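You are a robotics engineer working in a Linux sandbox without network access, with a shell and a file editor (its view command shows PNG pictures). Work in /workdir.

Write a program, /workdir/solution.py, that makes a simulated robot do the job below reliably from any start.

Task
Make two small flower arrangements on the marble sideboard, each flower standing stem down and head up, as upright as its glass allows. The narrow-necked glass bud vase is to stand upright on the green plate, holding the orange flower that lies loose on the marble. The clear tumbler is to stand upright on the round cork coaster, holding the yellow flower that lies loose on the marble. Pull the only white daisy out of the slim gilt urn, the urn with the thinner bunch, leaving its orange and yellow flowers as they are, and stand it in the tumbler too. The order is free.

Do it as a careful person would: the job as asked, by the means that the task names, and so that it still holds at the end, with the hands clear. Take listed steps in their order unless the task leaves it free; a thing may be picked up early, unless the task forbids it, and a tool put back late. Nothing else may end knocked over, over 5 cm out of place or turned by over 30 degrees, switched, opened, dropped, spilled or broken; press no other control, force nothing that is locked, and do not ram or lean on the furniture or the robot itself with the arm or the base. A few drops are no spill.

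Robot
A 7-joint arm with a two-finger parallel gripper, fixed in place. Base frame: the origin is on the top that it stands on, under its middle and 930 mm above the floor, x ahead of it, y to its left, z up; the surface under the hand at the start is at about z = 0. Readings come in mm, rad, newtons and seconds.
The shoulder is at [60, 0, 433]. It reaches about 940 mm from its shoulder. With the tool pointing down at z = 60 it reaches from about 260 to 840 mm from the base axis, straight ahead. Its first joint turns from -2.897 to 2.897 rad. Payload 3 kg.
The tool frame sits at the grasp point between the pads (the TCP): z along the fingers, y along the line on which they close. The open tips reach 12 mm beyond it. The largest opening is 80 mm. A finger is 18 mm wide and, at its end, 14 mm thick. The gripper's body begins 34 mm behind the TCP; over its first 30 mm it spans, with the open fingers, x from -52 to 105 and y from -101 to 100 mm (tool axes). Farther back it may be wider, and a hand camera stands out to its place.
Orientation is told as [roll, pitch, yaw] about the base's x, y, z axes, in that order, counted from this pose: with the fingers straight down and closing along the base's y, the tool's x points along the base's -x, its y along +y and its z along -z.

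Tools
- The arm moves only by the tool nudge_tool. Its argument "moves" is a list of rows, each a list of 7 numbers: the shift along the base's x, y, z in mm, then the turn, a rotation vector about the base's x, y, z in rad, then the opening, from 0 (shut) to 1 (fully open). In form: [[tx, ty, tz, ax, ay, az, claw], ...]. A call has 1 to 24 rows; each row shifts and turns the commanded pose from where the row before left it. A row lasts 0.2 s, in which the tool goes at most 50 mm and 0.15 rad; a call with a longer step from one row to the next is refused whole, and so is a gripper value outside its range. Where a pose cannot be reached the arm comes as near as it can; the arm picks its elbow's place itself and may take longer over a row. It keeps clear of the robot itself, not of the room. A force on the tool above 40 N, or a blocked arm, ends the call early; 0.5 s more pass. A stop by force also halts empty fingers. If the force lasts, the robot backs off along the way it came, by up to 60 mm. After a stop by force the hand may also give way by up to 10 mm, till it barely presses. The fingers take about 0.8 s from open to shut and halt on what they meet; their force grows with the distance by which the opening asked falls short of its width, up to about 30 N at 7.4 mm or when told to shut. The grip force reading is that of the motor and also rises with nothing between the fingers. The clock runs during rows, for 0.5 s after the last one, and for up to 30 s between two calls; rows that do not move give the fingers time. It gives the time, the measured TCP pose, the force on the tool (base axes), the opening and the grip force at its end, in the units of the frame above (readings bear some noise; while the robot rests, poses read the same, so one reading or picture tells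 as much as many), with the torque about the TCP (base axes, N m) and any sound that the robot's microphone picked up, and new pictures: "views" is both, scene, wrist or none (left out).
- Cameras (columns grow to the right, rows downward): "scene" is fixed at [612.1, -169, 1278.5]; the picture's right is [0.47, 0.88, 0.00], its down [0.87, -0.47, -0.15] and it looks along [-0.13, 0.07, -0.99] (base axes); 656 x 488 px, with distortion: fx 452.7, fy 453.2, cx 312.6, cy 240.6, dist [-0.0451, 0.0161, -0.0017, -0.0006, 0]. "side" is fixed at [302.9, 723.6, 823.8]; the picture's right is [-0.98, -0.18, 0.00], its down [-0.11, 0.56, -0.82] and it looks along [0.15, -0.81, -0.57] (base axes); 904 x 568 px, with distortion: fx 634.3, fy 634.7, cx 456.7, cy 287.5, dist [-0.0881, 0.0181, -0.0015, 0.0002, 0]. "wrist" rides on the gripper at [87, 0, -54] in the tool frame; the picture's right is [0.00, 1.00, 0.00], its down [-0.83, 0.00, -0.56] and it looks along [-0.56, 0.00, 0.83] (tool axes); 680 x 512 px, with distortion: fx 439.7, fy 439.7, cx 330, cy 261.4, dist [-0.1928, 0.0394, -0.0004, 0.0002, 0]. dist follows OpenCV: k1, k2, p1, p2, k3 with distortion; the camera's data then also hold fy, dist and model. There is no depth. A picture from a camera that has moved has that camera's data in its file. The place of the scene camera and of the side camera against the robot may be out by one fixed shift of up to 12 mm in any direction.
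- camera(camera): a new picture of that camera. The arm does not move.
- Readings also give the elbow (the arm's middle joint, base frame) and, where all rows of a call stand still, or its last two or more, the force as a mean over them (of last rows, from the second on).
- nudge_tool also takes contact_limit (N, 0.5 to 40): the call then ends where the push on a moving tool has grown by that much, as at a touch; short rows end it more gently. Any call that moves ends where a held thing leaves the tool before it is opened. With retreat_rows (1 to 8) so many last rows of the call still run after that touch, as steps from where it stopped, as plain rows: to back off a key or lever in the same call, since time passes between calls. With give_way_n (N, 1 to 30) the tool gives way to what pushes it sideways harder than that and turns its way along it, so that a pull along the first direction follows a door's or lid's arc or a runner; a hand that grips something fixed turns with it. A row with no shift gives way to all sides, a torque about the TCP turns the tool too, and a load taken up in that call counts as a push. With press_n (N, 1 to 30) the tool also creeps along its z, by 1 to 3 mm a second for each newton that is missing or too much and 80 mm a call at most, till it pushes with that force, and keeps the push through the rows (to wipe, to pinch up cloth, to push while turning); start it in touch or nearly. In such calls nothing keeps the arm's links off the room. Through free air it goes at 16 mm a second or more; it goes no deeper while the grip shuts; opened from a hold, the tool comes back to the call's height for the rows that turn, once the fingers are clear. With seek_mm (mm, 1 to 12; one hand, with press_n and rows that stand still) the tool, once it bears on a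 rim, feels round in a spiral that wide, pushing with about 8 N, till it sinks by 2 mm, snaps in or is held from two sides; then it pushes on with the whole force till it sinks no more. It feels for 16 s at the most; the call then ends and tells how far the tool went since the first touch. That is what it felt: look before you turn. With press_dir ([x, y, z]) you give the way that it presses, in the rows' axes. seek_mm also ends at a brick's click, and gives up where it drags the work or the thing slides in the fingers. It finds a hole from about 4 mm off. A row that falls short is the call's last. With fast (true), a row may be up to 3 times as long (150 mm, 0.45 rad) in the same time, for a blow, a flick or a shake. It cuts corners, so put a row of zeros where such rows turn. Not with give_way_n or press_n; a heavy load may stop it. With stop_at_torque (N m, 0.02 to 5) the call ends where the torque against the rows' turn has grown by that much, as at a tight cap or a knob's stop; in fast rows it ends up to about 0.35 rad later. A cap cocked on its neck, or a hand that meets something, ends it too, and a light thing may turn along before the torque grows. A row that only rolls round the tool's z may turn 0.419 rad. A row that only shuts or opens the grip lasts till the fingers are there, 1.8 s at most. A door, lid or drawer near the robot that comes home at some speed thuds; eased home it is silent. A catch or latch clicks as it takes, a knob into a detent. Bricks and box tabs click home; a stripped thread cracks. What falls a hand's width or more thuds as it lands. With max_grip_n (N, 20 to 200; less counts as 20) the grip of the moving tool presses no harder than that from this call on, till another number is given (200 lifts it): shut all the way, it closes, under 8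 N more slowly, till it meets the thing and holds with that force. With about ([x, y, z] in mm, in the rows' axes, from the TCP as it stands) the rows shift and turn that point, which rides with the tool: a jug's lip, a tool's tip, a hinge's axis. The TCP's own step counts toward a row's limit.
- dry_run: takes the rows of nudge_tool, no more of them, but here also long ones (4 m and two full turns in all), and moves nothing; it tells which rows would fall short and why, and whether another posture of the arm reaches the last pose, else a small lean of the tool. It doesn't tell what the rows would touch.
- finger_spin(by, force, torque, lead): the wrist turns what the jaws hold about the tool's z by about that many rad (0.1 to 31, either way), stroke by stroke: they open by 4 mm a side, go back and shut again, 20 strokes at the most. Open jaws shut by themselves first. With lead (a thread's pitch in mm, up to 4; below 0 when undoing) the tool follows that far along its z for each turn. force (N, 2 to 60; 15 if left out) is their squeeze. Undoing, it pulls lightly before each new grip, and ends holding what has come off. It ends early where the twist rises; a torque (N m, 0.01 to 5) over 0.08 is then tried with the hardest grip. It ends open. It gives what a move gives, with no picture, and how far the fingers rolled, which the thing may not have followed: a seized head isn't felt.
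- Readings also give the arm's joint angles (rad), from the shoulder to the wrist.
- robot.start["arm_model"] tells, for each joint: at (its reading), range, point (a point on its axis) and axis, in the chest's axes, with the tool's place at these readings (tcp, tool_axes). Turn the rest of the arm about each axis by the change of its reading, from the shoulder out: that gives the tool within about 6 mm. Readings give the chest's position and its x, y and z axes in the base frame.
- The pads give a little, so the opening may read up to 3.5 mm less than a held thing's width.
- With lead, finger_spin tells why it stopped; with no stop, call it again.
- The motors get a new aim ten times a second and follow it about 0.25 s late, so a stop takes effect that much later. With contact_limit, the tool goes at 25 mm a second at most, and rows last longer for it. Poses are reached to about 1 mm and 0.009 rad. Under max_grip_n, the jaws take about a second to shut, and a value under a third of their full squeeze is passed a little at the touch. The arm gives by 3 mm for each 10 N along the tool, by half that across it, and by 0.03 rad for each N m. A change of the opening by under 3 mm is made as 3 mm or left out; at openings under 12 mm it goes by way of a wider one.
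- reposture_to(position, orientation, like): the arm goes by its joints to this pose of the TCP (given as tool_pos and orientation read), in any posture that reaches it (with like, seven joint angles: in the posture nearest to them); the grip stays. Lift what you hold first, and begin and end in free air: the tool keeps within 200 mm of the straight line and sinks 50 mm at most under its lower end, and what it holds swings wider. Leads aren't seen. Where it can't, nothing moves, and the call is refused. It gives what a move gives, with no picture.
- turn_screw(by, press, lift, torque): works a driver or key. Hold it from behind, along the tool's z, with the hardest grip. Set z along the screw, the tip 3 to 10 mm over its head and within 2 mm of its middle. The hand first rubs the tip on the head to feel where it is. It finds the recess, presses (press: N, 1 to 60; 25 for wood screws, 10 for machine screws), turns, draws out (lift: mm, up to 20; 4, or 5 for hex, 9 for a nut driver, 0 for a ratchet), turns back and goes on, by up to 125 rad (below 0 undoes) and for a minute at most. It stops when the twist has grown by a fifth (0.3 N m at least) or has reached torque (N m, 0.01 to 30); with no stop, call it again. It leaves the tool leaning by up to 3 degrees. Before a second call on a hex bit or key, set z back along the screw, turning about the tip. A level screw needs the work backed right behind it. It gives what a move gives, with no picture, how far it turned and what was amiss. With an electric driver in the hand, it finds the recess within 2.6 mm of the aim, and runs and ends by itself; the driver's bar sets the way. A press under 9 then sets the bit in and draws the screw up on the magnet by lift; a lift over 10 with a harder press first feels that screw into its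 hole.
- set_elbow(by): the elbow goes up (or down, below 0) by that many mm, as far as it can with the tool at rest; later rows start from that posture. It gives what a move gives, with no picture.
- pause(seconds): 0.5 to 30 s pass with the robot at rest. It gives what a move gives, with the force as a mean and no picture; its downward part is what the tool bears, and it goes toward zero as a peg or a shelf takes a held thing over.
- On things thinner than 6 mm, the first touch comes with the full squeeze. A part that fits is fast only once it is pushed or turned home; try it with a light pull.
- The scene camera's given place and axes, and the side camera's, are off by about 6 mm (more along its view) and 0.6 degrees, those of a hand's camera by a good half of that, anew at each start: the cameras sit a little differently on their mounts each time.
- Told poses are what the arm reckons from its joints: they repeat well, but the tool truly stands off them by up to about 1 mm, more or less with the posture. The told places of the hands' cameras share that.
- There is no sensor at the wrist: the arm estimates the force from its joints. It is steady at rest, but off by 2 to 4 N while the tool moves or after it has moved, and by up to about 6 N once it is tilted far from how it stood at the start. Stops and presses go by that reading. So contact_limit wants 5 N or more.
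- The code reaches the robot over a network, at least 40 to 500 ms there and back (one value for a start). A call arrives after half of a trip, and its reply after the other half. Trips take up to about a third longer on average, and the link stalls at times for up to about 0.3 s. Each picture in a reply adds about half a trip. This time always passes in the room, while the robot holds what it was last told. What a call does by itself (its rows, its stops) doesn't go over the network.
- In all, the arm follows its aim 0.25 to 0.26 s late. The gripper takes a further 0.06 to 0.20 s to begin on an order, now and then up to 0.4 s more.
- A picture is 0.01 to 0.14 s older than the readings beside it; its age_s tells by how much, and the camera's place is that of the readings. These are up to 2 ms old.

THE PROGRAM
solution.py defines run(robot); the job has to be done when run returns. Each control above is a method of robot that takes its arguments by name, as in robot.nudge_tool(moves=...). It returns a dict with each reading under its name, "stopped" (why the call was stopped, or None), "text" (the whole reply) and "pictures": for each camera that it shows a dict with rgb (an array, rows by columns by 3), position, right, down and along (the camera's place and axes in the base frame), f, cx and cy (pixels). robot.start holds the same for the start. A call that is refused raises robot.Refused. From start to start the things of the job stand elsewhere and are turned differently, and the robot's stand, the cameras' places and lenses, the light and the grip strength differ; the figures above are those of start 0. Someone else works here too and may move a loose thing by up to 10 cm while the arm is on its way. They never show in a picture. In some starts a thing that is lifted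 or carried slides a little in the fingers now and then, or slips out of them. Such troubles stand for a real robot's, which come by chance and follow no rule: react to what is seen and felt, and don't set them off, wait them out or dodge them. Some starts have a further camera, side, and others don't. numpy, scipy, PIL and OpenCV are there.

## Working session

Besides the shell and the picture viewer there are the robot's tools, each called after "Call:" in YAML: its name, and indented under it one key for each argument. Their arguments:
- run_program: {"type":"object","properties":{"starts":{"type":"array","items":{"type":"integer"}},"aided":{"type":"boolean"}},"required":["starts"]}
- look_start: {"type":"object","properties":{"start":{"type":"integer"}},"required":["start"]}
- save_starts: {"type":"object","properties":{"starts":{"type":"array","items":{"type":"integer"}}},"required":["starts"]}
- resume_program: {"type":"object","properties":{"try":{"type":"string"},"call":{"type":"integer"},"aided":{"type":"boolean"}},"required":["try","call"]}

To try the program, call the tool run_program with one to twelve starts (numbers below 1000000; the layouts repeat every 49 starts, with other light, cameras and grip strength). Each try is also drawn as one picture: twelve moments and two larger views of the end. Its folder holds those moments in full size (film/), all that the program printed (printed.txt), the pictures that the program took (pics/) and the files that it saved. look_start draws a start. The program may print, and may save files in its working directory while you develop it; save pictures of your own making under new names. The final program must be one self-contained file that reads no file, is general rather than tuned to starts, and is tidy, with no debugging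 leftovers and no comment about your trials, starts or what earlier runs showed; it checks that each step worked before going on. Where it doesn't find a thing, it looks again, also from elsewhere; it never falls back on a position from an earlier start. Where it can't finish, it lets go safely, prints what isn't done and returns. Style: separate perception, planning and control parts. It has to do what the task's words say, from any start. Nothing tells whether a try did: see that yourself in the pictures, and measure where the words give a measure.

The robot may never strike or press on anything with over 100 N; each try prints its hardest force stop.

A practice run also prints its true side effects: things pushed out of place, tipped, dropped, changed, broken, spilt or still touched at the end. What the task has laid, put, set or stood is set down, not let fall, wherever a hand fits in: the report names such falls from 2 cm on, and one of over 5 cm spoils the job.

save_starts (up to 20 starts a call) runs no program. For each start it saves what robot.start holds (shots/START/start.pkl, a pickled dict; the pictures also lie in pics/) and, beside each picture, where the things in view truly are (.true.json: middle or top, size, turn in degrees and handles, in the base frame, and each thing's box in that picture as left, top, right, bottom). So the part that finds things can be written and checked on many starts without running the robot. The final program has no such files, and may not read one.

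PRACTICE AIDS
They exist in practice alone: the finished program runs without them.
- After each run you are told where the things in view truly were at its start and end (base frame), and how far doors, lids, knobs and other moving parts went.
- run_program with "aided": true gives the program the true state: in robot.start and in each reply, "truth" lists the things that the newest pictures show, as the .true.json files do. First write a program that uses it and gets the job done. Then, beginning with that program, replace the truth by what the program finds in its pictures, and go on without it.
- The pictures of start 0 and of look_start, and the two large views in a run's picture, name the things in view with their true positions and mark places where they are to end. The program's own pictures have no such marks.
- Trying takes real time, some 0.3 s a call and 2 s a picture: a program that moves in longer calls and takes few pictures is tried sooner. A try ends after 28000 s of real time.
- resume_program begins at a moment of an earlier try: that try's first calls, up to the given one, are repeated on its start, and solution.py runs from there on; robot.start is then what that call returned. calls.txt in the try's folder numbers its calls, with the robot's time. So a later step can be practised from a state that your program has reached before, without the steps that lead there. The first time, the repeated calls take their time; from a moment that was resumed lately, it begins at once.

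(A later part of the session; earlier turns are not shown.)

View /workdir/m.png

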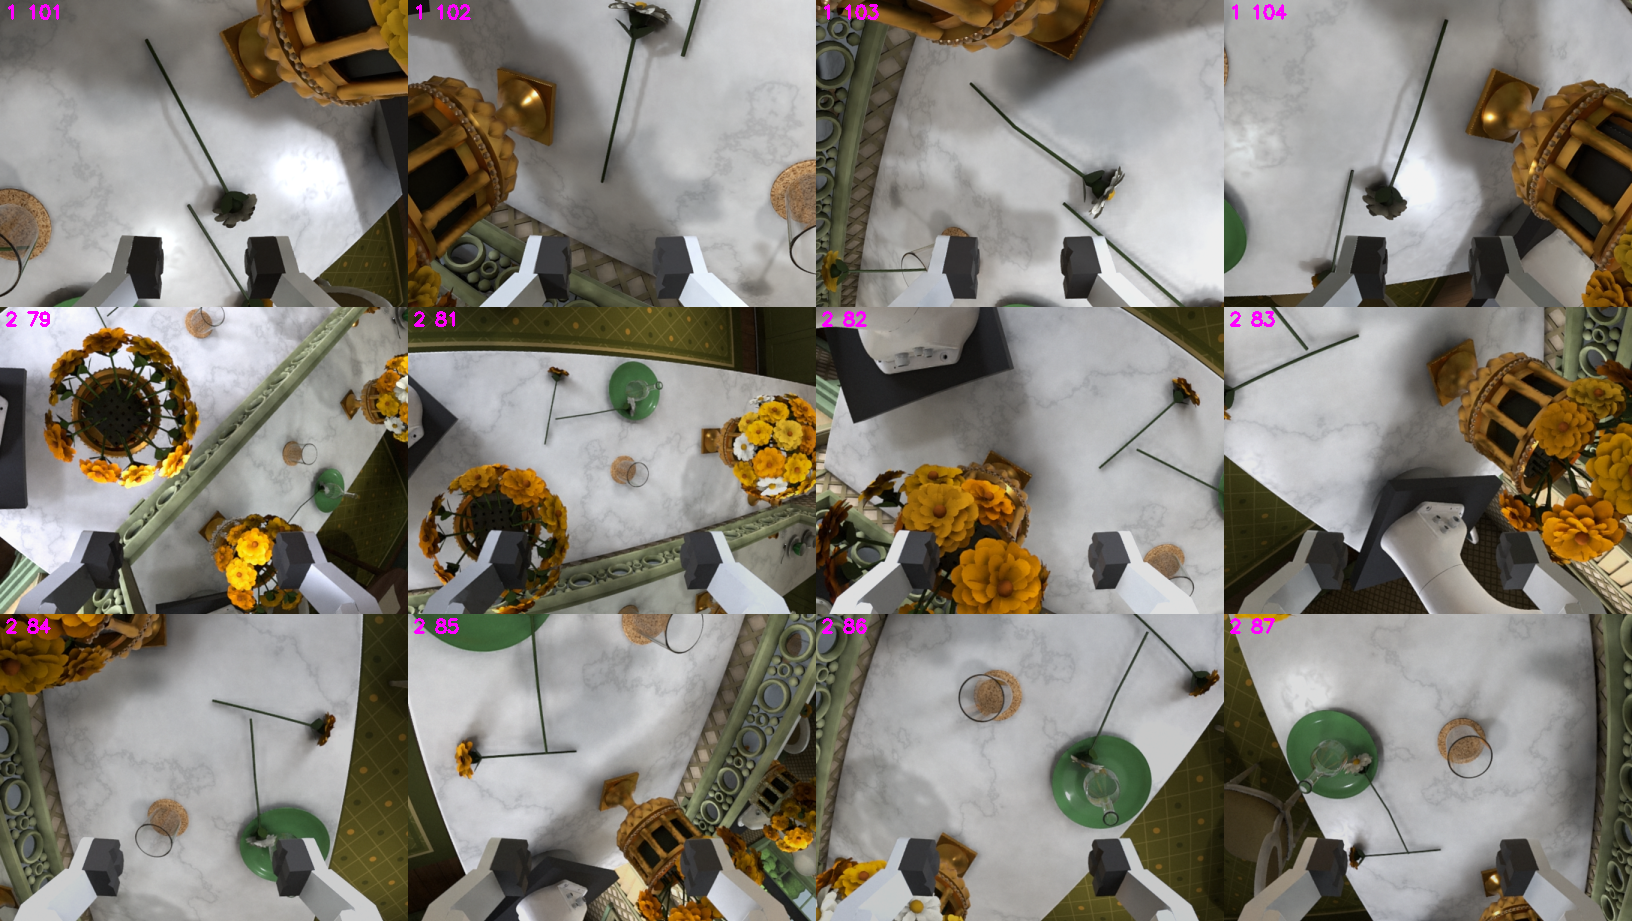

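Call:
run_program:
  starts: [1,2,3,4,5,6]
  aided: true

```text
start 1: the program ran to its end; ended at 420 s after 244 calls; force stops 0; side effects: none; picture: runs/024_start1/film.png
truly, at the start (base frame, mm): spare silk marigold middle [480.0, -16.0, 13.0], turned 180.0 degrees; bud vase top [487.0, -188.0, 12.0], turned 88.0 degrees; bud vase middle [487.0, -188.0, 75.0], turned 88.0 degrees; side plate top [712.0, -17.0, 6.0], turned 103.0 degrees; tumbler middle [902.0, -102.0, 46.0], turned -102.0 degrees; coaster top [691.0, -234.0, 6.0], turned 20.0 degrees; silk daisy middle [238.0, -235.0, 319.0], turned -180.0 degrees; tumbler top [902.0, -102.0, 12.0], turned -102.0 degrees; spare silk marigold middle [360.0, -16.0, 13.0], turned 180.0 degrees; silk marigold middle [323.0, -192.0, 289.0], turned -180.0 degrees; silk marigold middle [250.0, -178.0, 278.0], turned 180.0 degrees; silk marigold middle [343.0, -226.0, 288.0], turned 180.0 degrees; silk marigold middle [276.0, -180.0, 251.0], turned 180.0 degrees; silk marigold middle [350.0, -216.0, 251.0], turned 180.0 degrees; silk marigold middle [223.0, -184.0, 252.0], turned 179.0 degrees; silk marigold middle [353.0, -293.0, 282.0], turned -180.0 degrees
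truly, at the end (base frame, mm): spare silk marigold middle [711.0, -15.0, 133.0], turned 31.0 degrees; bud vase top [712.0, -18.0, 18.0], turned 112.0 degrees; bud vase middle [712.0, -18.0, 81.0], turned 112.0 degrees; side plate top [712.0, -17.0, 6.0], turned 103.0 degrees; tumbler middle [693.0, -237.0, 52.0], turned -118.0 degrees; coaster top [692.0, -235.0, 6.0], turned 20.0 degrees; silk daisy middle [692.0, -223.0, 156.0], turned -31.0 degrees; tumbler top [693.0, -237.0, 18.0], turned -118.0 degrees; spare silk marigold middle [710.0, -269.0, 132.0], turned 33.0 degrees; silk marigold middle [323.0, -192.0, 289.0], turned -180.0 degrees; silk marigold middle [250.0, -178.0, 278.0], turned 180.0 degrees; silk marigold middle [343.0, -226.0, 288.0], turned 180.0 degrees; silk marigold middle [195.0, -233.0, 287.0], turned -180.0 degrees; silk marigold middle [276.0, -180.0, 251.0], turned 180.0 degrees; silk marigold middle [353.0, -293.0, 282.0], turned -180.0 degrees
truly, parts that move: silver drawer slides from 0 (shut) to 400 (open) mm: 0 at the start, 0 to 0 on the way, 0 at the end; drawer key turns from 0 (shut) to 90 (open) degrees: -0 at the start, -0 to -0 on the way, -0 at the end; silver drawer ring turns from 0 (shut) to 120 (open) degrees: 0 at the start, 0 to 0 on the way, 0 at the end

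start 2: the program ran to its end; ended at 569 s after 267 calls; force stops 0; side effects: spare flower leans, it doesn't stand upright; picture: runs/024_start2/film.png
truly, at the start (base frame, mm): spare silk marigold middle [364.0, -315.0, 13.0], turned 135.0 degrees; bud vase top [245.0, -445.0, 12.0], turned 155.0 degrees; bud vase middle [245.0, -445.0, 75.0], turned 155.0 degrees; side plate top [588.0, -462.0, 6.0], turned 44.0 degrees; tumbler middle [509.0, -668.0, 46.0], turned -55.0 degrees; coaster top [366.0, -622.0, 6.0], turned 179.0 degrees; silk daisy middle [38.0, -299.0, 319.0], turned 135.0 degrees; tumbler top [509.0, -668.0, 12.0], turned -55.0 degrees; spare silk marigold middle [279.0, -230.0, 13.0], turned 135.0 degrees
truly, at the end (base frame, mm): spare silk marigold middle [585.0, -465.0, 133.0], turned -1.0 degrees; bud vase top [584.0, -467.0, 18.0], turned 180.0 degrees; bud vase middle [584.0, -467.0, 81.0], turned 180.0 degrees; side plate top [588.0, -462.0, 6.0], turned 44.0 degrees; tumbler middle [368.0, -624.0, 52.0], turned -51.0 degrees; coaster top [367.0, -622.0, 6.0], turned 179.0 degrees; silk daisy middle [400.0, -698.0, 107.0], turned -13.0 degrees; tumbler top [368.0, -624.0, 18.0], turned -51.0 degrees; spare silk marigold middle [328.0, -605.0, 110.0], turned 10.0 degrees; silk marigold middle [128.0, -329.0, 289.0], turned 135.0 degrees; silk marigold middle [118.0, -367.0, 288.0], turned 135.0 degrees; silk marigold middle [87.0, -268.0, 278.0], turned 135.0 degrees; silk marigold middle [9.0, -267.0, 287.0], turned 135.0 degrees; silk marigold middle [78.0, -421.0, 282.0], turned 135.0 degrees; silk marigold middle [104.0, -287.0, 251.0], turned 135.0 degrees; silk marigold middle [35.0, -434.0, 285.0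], turned 135.0 degrees
truly, parts that move: drawer key turns from 0 (shut) to 90 (open) degrees: -0 at the start, -0 to -0 on the way, -0 at the end; silver drawer slides from 0 (shut) to 400 (open) mm: 0 at the start, 0 to 0 on the way, 0 at the end; silver drawer ring turns from 0 (shut) to 120 (open) degrees: 0 at the start, 0 to 0 on the way, 0 at the end

start 3: the program ran to its end; ended at 1112 s after 561 calls; force stops 0; side effects: none; picture: runs/024_start3/film.png
truly, at the start (base frame, mm): spare silk marigold middle [380.0, -16.0, 13.0], turned 180.0 degrees; bud vase middle [331.0, -206.0, 75.0], turned 82.0 degrees; side plate top [704.0, 35.0, 6.0], turned -15.0 degrees; tumbler middle [846.0, -238.0, 46.0], turned 128.0 degrees; coaster top [474.0, -234.0, 6.0], turned -150.0 degrees; silk daisy middle [138.0, -235.0, 319.0], turned -180.0 degrees; tumbler top [846.0, -238.0, 12.0], turned 128.0 degrees; spare silk marigold middle [260.0, -16.0, 13.0], turned 180.0 degrees; silk marigold middle [243.0, -226.0, 288.0], turned 180.0 degrees; silk marigold middle [223.0, -192.0, 289.0], turned -180.0 degrees; silk marigold middle [253.0, -293.0, 282.0], turned -180.0 degrees; silk marigold middle [250.0, -216.0, 251.0], turned 180.0 degrees; silk marigold middle [253.0, -261.0, 251.0], turned -180.0 degrees; silk marigold middle [150.0, -178.0, 278.0], turned 180.0 degrees; silk marigold middle [231.0, -332.0, 285.0], turned 180.0 degrees; silk marigold middle [176.0, -180.0, 251.0], turned 180.0 degrees
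truly, at the end (base frame, mm): spare silk marigold middle [704.0, 33.0, 133.0], turned 34.0 degrees; bud vase top [703.0, 36.0, 18.0], turned 132.0 degrees; bud vase middle [703.0, 36.0, 81.0], turned 132.0 degrees; side plate top [704.0, 35.0, 6.0], turned -15.0 degrees; tumbler middle [474.0, -238.0, 52.0], turned 50.0 degrees; coaster top [477.0, -235.0, 6.0], turned -149.0 degrees; silk daisy middle [608.0, -63.0, 23.0], turned 49.0 degrees; tumbler top [474.0, -238.0, 18.0], turned 50.0 degrees; spare silk marigold middle [464.0, -275.0, 132.0], turned -27.0 degrees; silk marigold middle [223.0, -192.0, 289.0], turned -180.0 degrees; silk marigold middle [243.0, -226.0, 288.0], turned 180.0 degrees; silk marigold middle [150.0, -178.0, 278.0], turned 180.0 degrees; silk marigold middle [253.0, -293.0, 282.0], turned -180.0 degrees
truly, parts that move: drawer key turns from 0 (shut) to 90 (open) degrees: -0 at the start, -0 to -0 on the way, -0 at the end; silver drawer slides from 0 (shut) to 400 (open) mm: 0 at the start, 0 to 0 on the way, 0 at the end; silver drawer ring turns from 0 (shut) to 120 (open) degrees: 0 at the start, 0 to 0 on the way, 0 at the end

start 4: the program ran to its end; ended at 615 s after 320 calls; force stops 0; side effects: none; picture: runs/024_start4/film.png
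truly, at the start (base frame, mm): spare silk marigold middle [380.0, -16.0, 13.0], turned 180.0 degrees; bud vase top [341.0, -200.0, 12.0], turned 145.0 degrees; bud vase middle [341.0, -200.0, 75.0], turned 145.0 degrees; side plate top [629.0, 14.0, 6.0], turned 80.0 degrees; tumbler middle [851.0, -24.0, 46.0], turned -92.0 degrees; coaster top [820.0, -184.0, 6.0], turned 4.0 degrees; silk daisy middle [138.0, -235.0, 319.0], turned -180.0 degrees; tumbler top [851.0, -24.0, 12.0], turned -92.0 degrees; spare silk marigold middle [260.0, -16.0, 13.0], turned 180.0 degrees; silk marigold middle [223.0, -192.0, 289.0], turned -180.0 degrees; silk marigold middle [243.0, -226.0, 288.0], turned 180.0 degrees; silk marigold middle [250.0, -216.0, 251.0], turned 180.0 degrees; silk marigold middle [253.0, -293.0, 282.0], turned -180.0 degrees; silk marigold middle [150.0, -178.0, 278.0], turned 180.0 degrees; silk marigold middle [253.0, -261.0, 251.0], turned -180.0 degrees; silk marigold middle [176.0, -180.0, 251.0], turned 180.0 degrees
truly, at the end (base frame, mm): spare silk marigold middle [628.0, 16.0, 133.0], turned 14.0 degrees; bud vase top [630.0, 14.0, 18.0], turned 34.0 degrees; bud vase middle [630.0, 14.0, 81.0], turned 34.0 degrees; side plate top [629.0, 14.0, 6.0], turned 80.0 degrees; tumbler middle [823.0, -185.0, 52.0], turned -92.0 degrees; coaster top [820.0, -184.0, 6.0], turned 4.0 degrees; silk daisy middle [377.0, -179.0, 1.0], turned 62.0 degrees; tumbler top [823.0, -185.0, 18.0], turned -92.0 degrees; spare silk marigold middle [786.0, -177.0, 132.0], turned 109.0 degrees; silk marigold middle [223.0, -192.0, 289.0], turned -180.0 degrees; silk marigold middle [243.0, -226.0, 288.0], turned 180.0 degrees; silk marigold middle [150.0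, -178.0, 278.0], turned 180.0 degrees; silk marigold middle [253.0, -293.0, 282.0], turned -180.0 degrees
truly, parts that move: drawer key turns from 0 (shut) to 90 (open) degrees: -0 at the start, -0 to -0 on the way, -0 at the end; silver drawer slides from 0 (shut) to 400 (open) mm: 0 at the start, 0 to 0 on the way, 0 at the end; silver drawer ring turns from 0 (shut) to 120 (open) degrees: 0 at the start, 0 to 0 on the way, 0 at the end

start 5: the program ran to its end; ended at 704 s after 309 calls; force stops 0; side effects: spare flower leans, it doesn't stand upright; picture: runs/024_start5/film.png
truly, at the start (base frame, mm): spare silk marigold middle [328.0, -351.0, 13.0], turned 135.0 degrees; bud vase top [182.0, -450.0, 12.0], turned 45.0 degrees; bud vase middle [182.0, -450.0, 75.0], turned 45.0 degrees; side plate top [508.0, -469.0, 6.0], turned -180.0 degrees; tumbler middle [473.0, -733.0, 46.0], turned -154.0 degrees; coaster top [281.0, -595.0, 6.0], turned 95.0 degrees; silk daisy middle [3.0, -335.0, 319.0], turned 135.0 degrees; tumbler top [473.0, -733.0, 12.0], turned -154.0 degrees; spare silk marigold middle [243.0, -266.0, 13.0], turned 135.0 degrees; silk marigold middle [83.0, -402.0, 288.0], turned 135.0 degrees; silk marigold middle [43.0, -456.0, 282.0], turned 135.0 degrees; silk marigold middle [92.0, -364.0, 289.0], turned 135.0 degrees; silk marigold middle [-1.0, -469.0, 285.0], turned 135.0 degrees; silk marigold middle [65.0, -434.0, 251.0], turned 135.0 degrees; silk marigold middle [95.0, -401.0, 251.0], turned 135.0 degrees; silk marigold middle [51.0, -303.0, 278.0], turned 135.0 degrees
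truly, at the end (base frame, mm): spare silk marigold middle [511.0, -468.0, 133.0], turned -40.0 degrees; bud vase top [508.0, -469.0, 18.0], turned -6.0 degrees; bud vase middle [508.0, -469.0, 81.0], turned -6.0 degrees; side plate top [508.0, -469.0, 6.0], turned -180.0 degrees; tumbler middle [284.0, -592.0, 52.0], turned -177.0 degrees; coaster top [282.0, -594.0, 6.0], turned 95.0 degrees; silk daisy middle [363.0, -597.0, 105.0], turned 42.0 degrees; tumbler top [284.0, -592.0, 18.0], turned -177.0 degrees; spare silk marigold middle [318.0, -629.0, 114.0], turned -49.0 degrees; silk marigold middle [92.0, -364.0, 289.0], turned 135.0 degrees; silk marigold middle [51.0, -303.0, 278.0], turned 135.0 degrees; silk marigold middle [83.0, -402.0, 288.0], turned 135.0 degrees; silk marigold middle [-26.0, -303.0, 287.0], turned 135.0 degrees; silk marigold middle [69.0, -322.0, 251.0], turned 135.0 degrees; silk marigold middle [43.0, -456.0, 282.0], turned 135.0 degrees
truly, parts that move: drawer key turns from 0 (shut) to 90 (open) degrees: -0 at the start, -0 to -0 on the way, -0 at the end; silver drawer slides from 0 (shut) to 400 (open) mm: 0 at the start, 0 to 0 on the way, 0 at the end; silver drawer ring turns from 0 (shut) to 120 (open) degrees: 0 at the start, 0 to 0 on the way, 0 at the end

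start 6: the program ran to its end; ended at 429 s after 225 calls; force stops 0; side effects: spare flower leans, it doesn't stand upright; picture: runs/024_start6/film.png
truly, at the start (base frame, mm): spare silk marigold middle [480.0, 34.0, 13.0], turned 180.0 degrees; bud vase top [587.0, 76.0, 12.0], turned -27.0 degrees; bud vase middle [587.0, 76.0, 75.0], turned -27.0 degrees; side plate top [817.0, 95.0, 6.0], turned 100.0 degrees; tumbler middle [777.0, -186.0, 46.0], turned 105.0 degrees; coaster top [658.0, -102.0, 6.0], turned -99.0 degrees; silk daisy middle [238.0, -185.0, 319.0], turned -180.0 degrees; tumbler top [777.0, -186.0, 12.0], turned 105.0 degrees; spare silk marigold middle [360.0, 34.0, 13.0], turned 180.0 degrees; silk marigold middle [323.0, -142.0, 289.0], turned -180.0 degrees; silk marigold middle [343.0, -176.0, 288.0], turned 180.0 degrees; silk marigold middle [250.0, -128.0, 278.0], turned 180.0 degrees; silk marigold middle [353.0, -242.0, 282.0], turned -180.0 degrees; silk marigold middle [350.0, -166.0, 251.0], turned 180.0 degrees; silk marigold middle [276.0, -129.0, 251.0], turned -180.0 degrees; silk marigold middle [353.0, -211.0, 251.0], turned -180.0 degrees
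truly, at the end (base frame, mm): spare silk marigold middle [817.0, 97.0, 133.0], turned 56.0 degrees; bud vase top [819.0, 96.0, 18.0], turned -27.0 degrees; bud vase middle [819.0, 96.0, 81.0], turned -27.0 degrees; side plate top [817.0, 95.0, 6.0], turned 100.0 degrees; tumbler middle [659.0, -103.0, 52.0], turned 105.0 degrees; coaster top [658.0, -102.0, 6.0], turned -99.0 degrees; silk daisy middle [651.0, -92.0, 156.0], turned -19.0 degrees; tumbler top [659.0, -103.0, 18.0], turned 105.0 degrees; spare silk marigold middle [707.0, -92.0, 114.0], turned -10.0 degrees; silk marigold middle [323.0, -142.0, 289.0], turned -180.0 degrees; silk marigold middle [343.0, -176.0, 288.0], turned 180.0 degrees; silk marigold middle [250.0, -128.0, 278.0], turned 180.0 degrees; silk marigold middle [196.0, -183.0, 287.0], turned -180.0 degrees; silk marigold middle [353.0, -242.0, 282.0], turned -180.0 degrees; silk marigold middle [276.0, -129.0, 251.0], turned 180.0 degrees; silk marigold middle [331.0, -282.0, 285.0], turned 180.0 degrees
truly, parts that move: silver drawer ring turns from 0 (shut) to 120 (open) degrees: 0 at the start, 0 to 0 on the way, 0 at the end; drawer key turns from 0 (shut) to 90 (open) degrees: -0 at the start, -0 to -0 on the way, -0 at the end; silver drawer slides from 0 (shut) to 400 (open) mm: 0 at the start, 0 to 0 on the way, 0 at the end
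```

```bash
cd /workdir; cat brief.sh; for s in 2 6; do echo == $s; awk '/^pick_flower yellow/{p=1} p' runs/024_start$s/dev.txt | grep -v "^   \[" | grep -v "spot\|shows_fl" | cut -c1-130; done
```

```text
#!/bin/sh
# the steps, setbacks and key figures of runs
for r in "$@"; do echo "== $r"; grep -v -E '^   \[|spot .* True|lies_still True|shows_flower True|true in hand' $r/dev.txt | sed -e 's/ mount .*//' -e 's/stopped in row.*as was asked.*/contact/' -e 's/  */ /g' | cut -c1-150; done
== 2
pick_flower yellow flower t 134 cpu 10 mount [-1.9  2.2 -0.   0.3  0.7  0. ]
      match yellow flower None 1 0.93 0.81 tilt 84.8 tip [ 199.6 -312.3    2.5] true tilt 85 off [ 0.9 -1.4 -0.2]
      match yellow flower None 2 0.87 0.79 tilt 84.8 tip [ 199.1 -312.7    2.5] true tilt 85 off [ 0.3 -1.7 -0.2]
insert_flower yellow flower t 157 cpu 11 mount [-1.9  2.2 -0.   0.3  0.7  0. ]
      track [0. 0. 0. 0. 0.] 0.66 tilt 85.2 true tilt 85 off [ 0.7 -0.6  0.4]
      track [0. 0. 0. 0. 0.] 0.46 tilt 78.9 true tilt 79 off [ 0.2 -0.1  1.3]
      track [ 0.  -0.  -0.  -0.1  1.1] 0.39 tilt 9.7 true tilt 10 off [ 1.6 -0.  -0.2]
      track [ 0.  -0.2 -0.2 -0.1 -0.8] 0.39 tilt 9.9 true tilt 10 off [ 1.3  0.1 -0.3]
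      CHANGED tumbler [ 366. -625.   52.] -> [ 365. -628.   52.] 0
      track [-0.  -0.2 -0.2 -0.1  0.4] 0.41 tilt 3.8 true tilt 4 off [1.6 0.8 0.2]
      touch True short 9.1 stopped in row 10: the force on the tool changed by as much as was asked; the commanded pose now lies o
      track [ 0.1 -0.2 -0.2 -0.1 -1.1] 0.40 tilt 3.8 true tilt 4 off [2.2 0.3 0.4]
inspect tumbler t 202 cpu 14 mount [-2.1  2.2  0.   0.3  0.7 -0. ]
      match yellow flower tumbler 2 0.76 0.88 tilt 4.4 tip [ -6.1 -30.4   0. ] true tilt 4 off [ 2.7 -3.   0.2]
pick_flower white daisy t 215 cpu 14 mount [-2.   2.3 -0.2  0.3  0.7 -0. ]
      match white daisy slim urn 2 0.75 0.74 tilt 0.9 tip [-2.9 14.3  0. ] true tilt 1 off [ -0.6 -29.5 -20.5]
      match white daisy slim urn 3 0.65 0.78 tilt 0.9 tip [-2.5 13.7  0. ] true tilt 1 off [ -0.2 -30.1 -20.5]
insert_flower white daisy t 251 cpu 16 mount [-2.   2.3 -0.2  0.3  0.7 -0. ]
      track [0.1 0.1 0.9 0.4 1.6] 0.18 tilt 0.4 true tilt 1 off [  1.  -27.5 -20. ]
      track [-0.5  1.5  1.1 -0.1 -0.5] 0.19 tilt 53.1 true tilt 54 off [ 15.  -30.3   9.2]
      track [-0.3  1.5  1.7  0.3  2.2] 0.17 tilt 16.5 true tilt 14 off [  7.4  18.4 -27.7]
      track [-0.3  0.9  0.7  0.2  1.1] 0.17 tilt 14.6 true tilt 14 off [  8.2  21.7 -26.5]
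      track [-0.3  0.9  1.3  0.3  1.4] 0.17 tilt 16.0 true tilt 14 off [  7.2  19.7 -27.4]
      track [-0.3  1.5  1.6  0.3  2.2] 0.17 tilt 16.5 true tilt 15 off [  7.5  18.8 -27. ]
      CHANGED tumbler [ 365. -629.   52.] -> [ 368. -625.   52.] 0
      track [-0.2  1.5  1.6  0.3  2. ] 0.17 tilt 9.7 true tilt 8 off [  7.8  21.3 -25.3]
      touch True short 8.5 stopped in row 10: the force on the tool changed by as much as was asked; the commanded pose now lies o
      track [-0.3  1.8  1.9  0.3  2. ] 0.17 tilt 10.0 true tilt 8 off [  8.   21.6 -25.1]
inspect tumbler t 299 cpu 19 mount [-1.7  2.3 -0.5  0.3  0.7  0.1]
      match white daisy tumbler 2 0.62 0.00 tilt 37.9 tip [ 2.  30.9  0. ] 
      match white daisy tumbler 3 0.61 0.00 tilt 38.4 tip [ 1.9 30.9  0. ] 
      begin a place to look from cost 3.6 posture off 0.02
      match white daisy tumbler 4 0.55 0.00 tilt 38.0 tip [-0.5 31.   0. ] 
      match yellow flower tumbler 2 0.60 0.82 tilt 39.7 tip [ 21.3 -19.3   0. ] true tilt 42 off [-2.6 -7.5 -3.9]
Setback: not seen in the tumbler: white daisy.
search  t 324 cpu 22 mount [-1.8  2.1 -0.8  0.3  0.7  0. ]
      match white daisy slim urn 3 0.69 0.00 tilt 0.9 tip [-44.7  -5.1   0. ] 
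      match white daisy tumbler 3 0.45 0.00 tilt 19.1 tip [ 18.  -11.1   0. ] 
      match white daisy None 3 0.62 0.00 tilt 90.0 tip [ 421.7 -125.     2.5] 
      match white daisy slim urn 2 0.16 0.00 tilt 0.9 tip [11.4 14.2  0. ] 
      match white daisy tumbler 2 0.52 0.00 tilt 39.2 tip [ 15.9 -26.6   0. ] 
      match white daisy None 2 0.69 0.01 tilt 90.0 tip [ 264.2 -418.3    2.5] 
      match white daisy slim urn 2 0.00 0.00 tilt 0.9 tip [-23.1 -20.8   0. ] 
      match white daisy tumbler 2 0.57 0.00 tilt 3.7 tip [ 14.6 -27.    0. ] 
      match white daisy None 2 0.54 0.00 tilt 90.0 tip [305.2 -15.1   2.5] 
      match white daisy slim urn 2 0.00 0.00 tilt 0.9 tip [10.2 19.8  0. ] 
      match white daisy tumbler 2 0.67 0.50 tilt 39.2 tip [-1.2 27.8  0. ] true tilt 40 off [-16.9  26.9  -0.2]
inspect tumbler t 383 cpu 27 mount [-1.8  2.1 -0.8  0.3  0.7  0. ]
      match white daisy tumbler 2 0.64 0.00 tilt 38.6 tip [ 0.1 31.   0. ] 
      match white daisy tumbler 3 0.68 0.00 tilt 39.0 tip [ 0.1 31.   0. ] 
      begin a place to look from cost 5.2 posture off 0.02
      match white daisy tumbler 4 0.63 0.00 tilt 38.9 tip [-1. 31.  0.] 
      match yellow flower tumbler 2 0.63 0.81 tilt 40.1 tip [ 21.4 -18.8   0. ] true tilt 42 off [-1.2 -7.1 -4.4]
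Setback: not seen in the tumbler: white daisy.
search  t 410 cpu 29 mount [-1.9  2.  -1.3  0.2  0.7 -0. ]
      match white daisy slim urn 3 0.65 0.00 tilt 0.9 tip [-43.1  -4.4   0. ] 
      match white daisy tumbler 3 0.44 0.00 tilt 17.9 tip [ 16.1 -13.1   0. ] 
      match white daisy None 3 0.61 0.00 tilt 90.0 tip [ 441.4 -147.     2.5] 
      match white daisy slim urn 2 0.15 0.00 tilt 0.9 tip [-7.8 17.5  0. ] 
      match white daisy tumbler 2 0.52 0.00 tilt 38.0 tip [ 17.6 -25.5   0. ] 
      match white daisy None 2 0.72 0.01 tilt 90.0 tip [ 264.5 -418.3    2.5] 
      match white daisy slim urn 2 0.00 0.00 tilt 0.9 tip [-1.2 14.2  0. ] 
      match white daisy tumbler 2 0.57 0.00 tilt 7.2 tip [ 12.1 -28.5   0. ] 
      match white daisy None 2 0.52 0.00 tilt 90.0 tip [304.7 -13.    2.5] 
      match white daisy slim urn 2 0.00 0.00 tilt 0.9 tip [  7.7 -31.4   0. ] 
      match white daisy tumbler 2 0.68 0.50 tilt 38.6 tip [-3.6 25.   0. ] true tilt 40 off [-16.7  25.8   0.5]
inspect bud vase t 464 cpu 34 mount [-1.9  2.  -1.3  0.2  0.7 -0. ]
pick_flower orange flower t 478 cpu 34 mount [-1.9  2.  -1.   0.2  0.6 -0.1]
      match orange flower None 1 0.95 0.70 tilt 84.8 tip [ 283.9 -397.2    2.5] true tilt 85 off [ 0.  -1.1 -0.2]
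      match orange flower None 2 0.89 0.82 tilt 84.8 tip [ 284.2 -397.3    2.5] true tilt 85 off [ 0.2 -1.  -0.2]
insert_flower orange flower t 502 cpu 36 mount [-1.9  2.  -1.   0.2  0.6 -0.1]
      track [0. 0. 0. 0. 0.] 0.67 tilt 85.2 true tilt 85 off [ 0.9 -1.2  0.2]
      track [ 0.5 -0.3 -2.1 -0.  -2.6] 0.49 tilt 92.9 true tilt 93 off [ 0.7 -0.1  1.2]
      track [ 0.3 -0.1 -2.1 -0.1 -2.6] 0.43 tilt 0.1 true tilt 0 off [1.2 0.2 0.2]
      track [-3.3  0.3 -1.9 -0.1 -2.3] 0.49 tilt 0.1 true tilt 0 off [ 1.9 -0.7 -0.3]
      track [-3.3  0.3 -1.9 -0.1 -2.2] 0.49 tilt 0.1 true tilt 0 off [ 1.7 -0.4 -0.6]
      track [-3.3  0.3 -2.  -0.1 -2.6] 0.48 tilt 0.1 true tilt 0 off [ 2.1 -0.3 -0.8]
      touch True short 9.5 stopped in row 9: the force on the tool changed by as much as was asked; the commanded pose now lies on
      track [-3.2  0.2 -2.  -0.1 -0.4] 0.48 tilt 0.1 true tilt 0 off [ 1.8 -0.2 -0.3]
inspect bud vase t 547 cpu 38 mount [-1.9  2.  -1.   0.2  0.6 -0.1]
      match orange flower bud vase 2 0.74 0.94 tilt 2.9 tip [ 1.2 -4.7  0. ] true tilt 2 off [ 2.8 -3.3 -0.6]
go_to_lookout  t 561 cpu 39 mount [-1.8  1.8 -1.1  0.1  0.6 -0.2]
Not done: the yellow flower does not stand upright in the tumbler; the white daisy does not stand upright in the tumbler.
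END t 568.8
== 6
pick_flower yellow flower t 108 cpu 7 mount [ 1.2 -2.4 -0.6  0.1  0.1 -0.1]
      match yellow flower None 1 0.97 0.66 tilt 84.8 tip [360.2 -80.1   2.5] true tilt 85 off [ 0.4 -0.  -0.2]
      match yellow flower None 2 0.90 0.76 tilt 84.8 tip [360.6 -79.9   2.5] true tilt 85 off [ 0.6  0.1 -0.2]
insert_flower yellow flower t 136 cpu 8 mount [ 1.2 -2.4 -0.6  0.1  0.1 -0.1]
      track [0.  0.  0.  0.  2.1] 0.63 tilt 84.4 true tilt 84 off [ 0.3 -0.   0.5]
      track [ 0.1  0.2  0.2 -0.   0.1] 0.48 tilt 66.1 true tilt 66 off [ 0.1 -0.8 -0.6]
      track [-5.6  0.1 -4.2  0.  -0.7] 0.29 tilt 14.0 true tilt 14 off [0.2 1.6 0.3]
      track [-5.6 -0.1 -4.4  0.  -2.5] 0.30 tilt 9.8 true tilt 9 off [-0.2  2.2  0.5]
      track [-5.7 -0.1 -4.5  0.  -3.3] 0.31 tilt 9.7 true tilt 9 off [-0.8  2.1  0.1]
      CHANGED tumbler [ 658. -102.   52.] -> [ 660. -104.   52.] 0
      track [-5.8  0.5 -4.1  0.1 -2. ] 0.29 tilt 3.6 true tilt 4 off [-0.1  1.5  0.4]
      touch True short 9.2 stopped in row 9: the force on the tool changed by as much as was asked; the commanded pose now lies on
      track [-5.6 -0.2 -4.6  0.1 -2. ] 0.29 tilt 3.9 true tilt 4 off [-0.4  1.7  0.7]
inspect tumbler t 181 cpu 11 mount [ 1.1 -2.4 -0.7  0.1  0.1 -0.1]
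      match yellow flower tumbler 2 0.82 0.92 tilt 3.2 tip [ 15.3 -27.    0. ] true tilt 3 off [ 0.5  0.9 -0.7]
pick_flower white daisy t 194 cpu 12 mount [ 1.1 -2.4 -0.9  0.1  0.1 -0.1]
      match white daisy slim urn 2 0.58 0.97 tilt 0.9 tip [-7.2  8.3  0. ] true tilt 1 off [ 20.3 -19.8 -20.5]
      match white daisy slim urn 3 0.40 0.91 tilt 0.9 tip [-6.6  8.1  0. ] true tilt 1 off [ 20.9 -20.  -20.5]
insert_flower white daisy t 227 cpu 14 mount [ 1.1 -2.4 -0.9  0.1  0.1 -0.1]
      track [ 0.2 -0.3  0.3  0.2 -0.6] 0.18 tilt 0.6 true tilt 1 off [ 19.8 -20.3 -19.9]
      track [ 0.4 -0.3  0.1  0.2 -0.1] 0.16 tilt 50.7 true tilt 51 off [ 31.2 -13.3   7. ]
      track [-0.2 -0.3 -0.7  0.1 -0.2] 0.14 tilt 14.7 true tilt 15 off [-11.1  20.9 -27.6]
      track [-0.3 -0.5 -1.   0.1 -0.1] 0.14 tilt 15.5 true tilt 16 off [-11.5  21.3 -27.9]
      track [-0.2 -0.3 -0.7  0.1 -0.2] 0.15 tilt 16.1 true tilt 17 off [-10.7  19.7 -28.4]
      track [-0.4 -0.3 -1.   0.1 -0.1] 0.14 tilt 9.9 true tilt 11 off [-11.6  23.4 -26.1]
      touch True short 8.0 stopped in row 9: the force on the tool changed by as much as was asked; the commanded pose now lies on
      track [-0.4  0.2 -0.2 -0.   0.8] 0.14 tilt 10.5 true tilt 11 off [-10.3  21.8 -26.5]
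inspect tumbler t 268 cpu 17 mount [ 1.3 -2.4 -1.6  0.1  0.1 -0.1]
      match white daisy tumbler 2 0.74 0.83 tilt 9.8 tip [-9.  18.3  0. ] true tilt 10 off [-10.7  23.2 -25.2]
      match yellow flower tumbler 2 0.41 0.73 tilt 37.6 tip [-13.3 -15.9   0. ] true tilt 45 off [ 5.2 -2.1 -5.3]
right_flower yellow flower t 278 cpu 18 mount [ 1.3 -2.4 -1.8  0.1  0.1 -0.1]
      match yellow flower tumbler 2 0.41 0.79 tilt 38.6 tip [-24.4  16.3   0. ] true tilt 45 off [ 0.1  9.9 -6.6]
Setback: no way was found to take the yellow flower.
right_flower yellow flower t 288 cpu 19 mount [ 1.3 -2.4 -1.8  0.1  0.1 -0.1]
      match yellow flower tumbler 2 0.44 0.76 tilt 38.3 tip [-22.6  17.3   0. ] true tilt 45 off [ 1.4 10.7 -6.2]
Setback: no way was found to take the yellow flower.
right_flower yellow flower t 299 cpu 20 mount [ 1.3 -2.4 -1.8  0.1  0.1 -0.1]
      match yellow flower tumbler 2 0.44 0.75 tilt 38.3 tip [-22.8  17.5   0. ] true tilt 45 off [ 1.2 10.7 -6.2]
Setback: no way was found to take the yellow flower.
inspect bud vase t 311 cpu 22 mount [ 1.3 -2.4 -1.8  0.1  0.1 -0.1]
pick_flower orange flower t 323 cpu 23 mount [ 1.3 -2.7 -1.9  0.1  0.1 -0.1]
      match orange flower None 1 0.98 0.68 tilt 84.8 tip [480.4 -79.6   2.5] true tilt 85 off [ 0.4  0.5 -0.2]
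      match orange flower None 2 0.91 0.82 tilt 84.8 tip [480.4 -79.6   2.5] true tilt 85 off [ 0.3  0.5 -0.2]
insert_flower orange flower t 345 cpu 24 mount [ 1.3 -2.7 -1.9  0.1  0.1 -0.1]
      track [0. 0. 0. 0. 0.] 0.67 tilt 84.4 true tilt 84 off [-0.1 -0.1  0.5]
      track [-0.  -0.2 -0.2 -0.  -2.1] 0.49 tilt 78.4 true tilt 78 off [0.2 0.1 0.4]
      track [-0.1  0.  -0.  -0.   0.2] 0.40 tilt 0.3 true tilt 0 off [0.2 0.9 0.3]
      track [-0.1  0.1  0.  -0.   0.3] 0.40 tilt 0.3 true tilt 0 off [ 0.2  0.3 -0.2]
      track [-4.5 -0.5 -0.9 -0.1 -0.1] 0.38 tilt 1.3 true tilt 1 off [-1.1  1.6 -0.3]
      track [-4.6 -0.2 -0.7 -0.1 -0.9] 0.38 tilt 0.3 true tilt 1 off [-0.7  1.  -0. ]
      touch True short 9.5 stopped in row 9: the force on the tool changed by as much as was asked; the commanded pose now lies on
      track [-4.4 -0.5 -0.9 -0.   0.7] 0.37 tilt 0.1 true tilt 1 off [-1.6  1.1 -0.5]
inspect tumbler t 392 cpu 27 mount [ 1.2 -2.6 -1.7  0.1  0.1 -0.1]
      match white daisy tumbler 2 0.66 0.86 tilt 10.3 tip [-2.6 24.1  0. ] true tilt 10 off [-11.6  22.7 -25.3]
      match yellow flower tumbler 2 0.50 0.82 tilt 38.2 tip [-10.7 -23.8   0. ] true tilt 45 off [ 6.7 -5.6 -6. ]
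inspect bud vase t 405 cpu 28 mount [ 1.2 -2.6 -1.8  0.1  0.1 -0.1]
      match orange flower bud vase 2 0.83 0.89 tilt 4.0 tip [ 4.2 -3.4  0. ] true tilt 4 off [ 0.7  0.3 -0.8]
go_to_lookout  t 420 cpu 29 mount [ 1.2 -2.7 -2.   0.1  0.1 -0.1]
      begin a lookout cost 0.9 posture off 0.18
Not done: the yellow flower does not stand upright in the tumbler.
END t 428.6
```

```bash
cd /workdir && for s in 3 4; do echo == $s; awk '/^pick_flower white/{p=1} p' runs/024_start$s/dev.txt | grep -v "^   \[" | grep -v "spot\|shows_fl" | cut -c1-120 | head -24; done; echo == 5;  awk '/^insert_flower yellow/{p=1} p' runs/024_start5/dev.txt | grep -v "^   \[" | grep -v "spot\|shows_fl" | cut -c1-120 | head -40
```

```text
== 3
pick_flower white daisy t 211 cpu 15 mount [ 3.9 -2.1 -4.1 -0.1 -0.  -0.1]
      match white daisy slim urn 2 0.36 0.94 tilt 0.9 tip [-4.9  8.2  0. ] true tilt 1 off [ 20.2 -20.2 -20.5]
      match white daisy slim urn 3 0.33 0.95 tilt 0.9 tip [-4.5  8.4  0. ] true tilt 1 off [ 20.6 -20.1 -20.5]
insert_flower white daisy t 243 cpu 17 mount [ 3.9 -2.1 -4.1 -0.1 -0.  -0.1]
      track [-1.1  1.6  2.5  0.2  0.6] 0.13 tilt 1.9 true tilt 1 off [ 16.3 -17.3 -22.6]
      track [-9.2  1.4 -6.   0.4 -2.5] 0.13 tilt 59.9 true tilt 54 off [42.4 18.9 19.4]
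      track [-1.3  1.1  0.   0.6 -0.4] 0.13 tilt 21.7 true tilt 21 off [  1.9  17.7 -30.9]
      track [-2.5 -0.3 -0.   0.3  3.3] 0.13 tilt 15.6 true tilt 15 off [  1.3  23.3 -29.5]
      track [-2.4 -0.7  0.5  0.2  2.7] 0.12 tilt 16.7 true tilt 16 off [  1.5  22.3 -29.2]
      track [-4.1 -0.8 -2.8  0.6  7.4] 0.13 tilt 12.2 true tilt 15 off [  1.   30.1 -30.9]
      track [ 2.6 -1.1  3.   0.8 -4.3] 0.13 tilt 21.4 true tilt 18 off [  2.3  15.3 -25. ]
      track [-0.2  1.5  4.   0.4  2.4] 0.12 tilt 17.0 true tilt 13 off [  2.2  15.4 -26.7]
      CHANGED tumbler [ 475. -234.   52.] -> [ 474. -230.   52.] 0
      track [ 1.3  1.4  2.  -0.2 -2.7] 0.13 tilt 13.5 true tilt 11 off [  0.7  18.1 -25.8]
      track [ 0.7  2.4  3.4 -0.   2.5] 0.13 tilt 17.1 true tilt 14 off [  2.4  14.1 -27. ]
      track [1.9 1.6 3.4 0.2 0.2] 0.13 tilt 16.0 true tilt 12 off [  2.   14.8 -25.9]
      CHANGED tumbler [ 474. -230.   52.] -> [ 473. -220.   52.] 0
      track [-3.4  1.8 -1.8 -0.1 -9.7] 0.15 tilt 4.5 true tilt 6 off [  0.4  29.6 -27. ]
      track [-3.  -0.3 -2.4 -1.  -1.7] 0.13 tilt 9.6 true tilt 12 off [ -1.5  30.  -28.4]
      track [-3.7 -0.7 -3.2 -1.  -1.4] 0.14 tilt 9.4 true tilt 12 off [ -0.9  32.  -29. ]
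      touch True short 4.7 stopped in row 13: the force on the tool changed by as much as was asked; the commanded pose 
      track [-3.8 -0.5 -3.4 -0.8  0.3] 0.13 tilt 9.0 true tilt 12 off [ -0.2  32.6 -29.5]
inspect tumbler t 303 cpu 23 mount [ 3.9 -2.1 -3.9 -0.1 -0.  -0.1]
      match white daisy tumbler 2 0.57 0.87 tilt 39.8 tip [ -3.3 -24.    0. ] true tilt 40 off [  8.6 -32.2   2. ]
== 4
pick_flower white daisy t 243 cpu 15 mount [ 0.6  4.8 -1.   0.1 -0.1  0.1]
      match white daisy slim urn 2 0.70 0.85 tilt 0.9 tip [-11.1   8.4   0. ] true tilt 1 off [ 18.  -20.1 -20.5]
      match white daisy slim urn 3 0.54 0.73 tilt 0.9 tip [-10.7   8.8   0. ] true tilt 1 off [ 18.5 -19.7 -20.5]
insert_flower white daisy t 279 cpu 17 mount [ 0.6  4.8 -1.   0.1 -0.1  0.1]
      track [-0.6 -0.3 -0.4 -0.   1.2] 0.22 tilt 1.1 true tilt 1 off [ 19.7 -19.7 -19.9]
      track [-0.3 -1.8 -3.6  0.5 -1.7] 0.18 tilt 43.1 true tilt 40 off [-17.   34.1   7.5]
Setback: no way was found to the tumbler.
insert_flower white daisy t 290 cpu 18 mount [ 0.6  4.8 -0.9  0.1 -0.1  0.1]
      track [ 0.8  0.1  0.1 -0.1 -3. ] 0.19 tilt 39.5 true tilt 40 off [-13.3  29.7   0.6]
      track [ 0.3  0.3 -0.  -0.1 -1.7] 0.19 tilt 39.6 true tilt 40 off [-13.5  30.1   0.5]
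Setback: no way was found to the tumbler.
insert_flower white daisy t 295 cpu 19 mount [ 0.7  4.8 -0.9  0.1 -0.1  0.1]
      track [-0.3 -1.3 -3.3  0.7  0. ] 0.17 tilt 42.9 true tilt 40 off [-16.4  34.    6.7]
      track [ 0.5 -0.3 -0.8 -0.1 -2.9] 0.19 tilt 40.3 true tilt 40 off [-14.4  30.7   2.2]
Setback: no way was found to the tumbler.
lay_flower_down white daisy t 300 cpu 19 mount [ 0.7  4.8 -0.9  0.1 -0.1  0.1]
      touch True short 2.4 stopped in row 6: the force on the tool changed by as much as was asked; the commanded pose n
inspect tumbler t 322 cpu 20 mount [ 0.7  4.8 -0.9  0.1 -0.1  0.1]
      match yellow flower tumbler 2 0.68 0.97 tilt 5.9 tip [-25.2  13.3   0. ] true tilt 6 off [ 1.3  2.7 -0.1]
pick_flower white daisy t 333 cpu 20 mount [ 0.8  4.7 -1.   0.1 -0.1  0.1]
      begin a place to look from cost 2.7 posture off 0.04
      match white daisy None 2 0.90 0.00 tilt 79.2 tip [ 239.9 -176.5    2.5] 
      match white daisy None 1 0.90 0.00 tilt 90.0 tip [ 242.  -176.     2.5] 
      begin a place to look from cost 3.7 posture off 0.00
== 5
insert_flower yellow flower t 149 cpu 8 mount [ 0.8 -1.2  1.9  0.1  0.2 -0. ]
      track [ 0.  -0.1 -0.1  0.  -1.3] 0.63 tilt 84.7 true tilt 85 off [-0.5  0.1  0.8]
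      track [-0.1  0.1 -0.  -0.   0.2] 0.55 tilt 90.2 true tilt 90 off [-0.2 -0.8  0. ]
      track [ 0.  -0.1 -0.1 -0.   1.8] 0.40 tilt 9.8 true tilt 9 off [ 0.9  1.3 -1.9]
      track [-0.   0.1  0.  -0.   0.2] 0.41 tilt 9.6 true tilt 9 off [ 0.7  1.  -1.8]
      track [-0.   0.1  0.1 -0.   0. ] 0.41 tilt 4.1 true tilt 4 off [ 0.1  0.3 -1.2]
      touch True short 6.7 stopped in row 10: the force on the tool changed by as much as was asked; the commanded pose 
      track [ 0.1  0.1  0.  -0.  -0. ] 0.41 tilt 4.0 true tilt 4 off [ 0.4  0.2 -1.4]
inspect tumbler t 195 cpu 11 mount [ 0.8 -1.2  2.   0.1  0.2  0. ]
      match yellow flower tumbler 2 0.83 0.93 tilt 2.7 tip [-16.1 -26.5   0. ] true tilt 3 off [0.7 0.6 0.4]
pick_flower white daisy t 211 cpu 12 mount [ 0.8 -1.2  2.   0.1  0.2  0. ]
      match white daisy slim urn 2 0.67 0.87 tilt 0.9 tip [ 3.4 10.7  0. ] true tilt 1 off [  0.6 -27.9 -20.5]
      match white daisy slim urn 3 0.47 0.89 tilt 0.9 tip [ 3.9 10.4  0. ] true tilt 1 off [  1.  -28.2 -20.5]
insert_flower white daisy t 247 cpu 14 mount [ 0.8 -1.2  2.   0.1  0.2  0. ]
      track [-0.3  0.  -0.1  0.   0.5] 0.28 tilt 0.4 true tilt 1 off [  0.9 -28.6 -20.9]
      track [-0.3  0.  -0.1  0.   0.5] 0.26 tilt 54.1 true tilt 54 off [ 13.9 -30.7  10.4]
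      track [-0.1 -0.1 -0.2  0.   0.1] 0.21 tilt 15.7 true tilt 16 off [ 12.5  18.6 -28. ]
      track [-0.1  0.1  0.1  0.   0.3] 0.22 tilt 16.0 true tilt 16 off [ 11.9  18.  -28.4]
      CHANGED tumbler [ 282. -596.   52.] -> [ 284. -594.   53.] 1
      track [-0.1  0.  -0.   0.   0.2] 0.22 tilt 9.8 true tilt 10 off [ 14.   21.3 -25.2]
      touch True short 8.2 stopped in row 10: the force on the tool changed by as much as was asked; the commanded pose 
      track [-0.3  0.4  0.3  0.   1. ] 0.22 tilt 10.1 true tilt 10 off [ 13.9  20.7 -26.2]
inspect tumbler t 290 cpu 16 mount [ 0.8 -1.2  2.1  0.1  0.2  0.1]
      match white daisy tumbler 2 0.65 0.83 tilt 38.5 tip [-20.9   1.6   0. ] true tilt 40 off [-29.3   1.4   2.6]
      match yellow flower tumbler 2 0.44 0.80 tilt 37.1 tip [-18.8  -0.8   0. ] true tilt 45 off [ 2.1 -6.1 -4.7]
right_flower yellow flower t 302 cpu 17 mount [ 0.8 -1.2  2.   0.1  0.2  0.1]
      match yellow flower tumbler 2 0.44 0.62 tilt 37.1 tip [-20.3  -6.5   0. ] true tilt 45 off [ 2.6 -9.  -4.7]
Setback: no way was found to take the yellow flower.
right_flower yellow flower t 316 cpu 24 mount [ 0.8 -1.2  2.   0.1  0.2  0.1]
      match yellow flower tumbler 2 0.43 0.56 tilt 37.1 tip [-21.3  -1.3   0. ] true tilt 45 off [ 1.  -4.6 -4.7]
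Setback: no way was found to take the yellow flower.
right_flower yellow flower t 334 cpu 31 mount [ 0.8 -1.2  2.   0.1  0.2  0.1]
      match yellow flower tumbler 2 0.40 0.71 tilt 37.2 tip [-15.9   4.7   0. ] true tilt 45 off [ 2.9 -3.6 -4.8]
Setback: no way was found to take the yellow flower.
right_flower white daisy t 350 cpu 39 mount [ 0.8 -1.2  2.   0.1  0.2  0.1]
      match white daisy tumbler 2 0.63 0.00 tilt 39.3 tip [-28.   13.4   0. ] 
      match white daisy tumbler 3 0.36 0.33 tilt 40.4 tip [-27.7  13.9   0. ] true tilt 40 off [-34.4   4.4   0.2]
      begin a place to look from cost 3.2 posture off 0.01
      match white daisy tumbler 4 0.40 0.25 tilt 40.3 tip [-28.   13.3   0. ] true tilt 40 off [-34.6   5.9   0.4]
Setback: the white daisy is not where it was.
```

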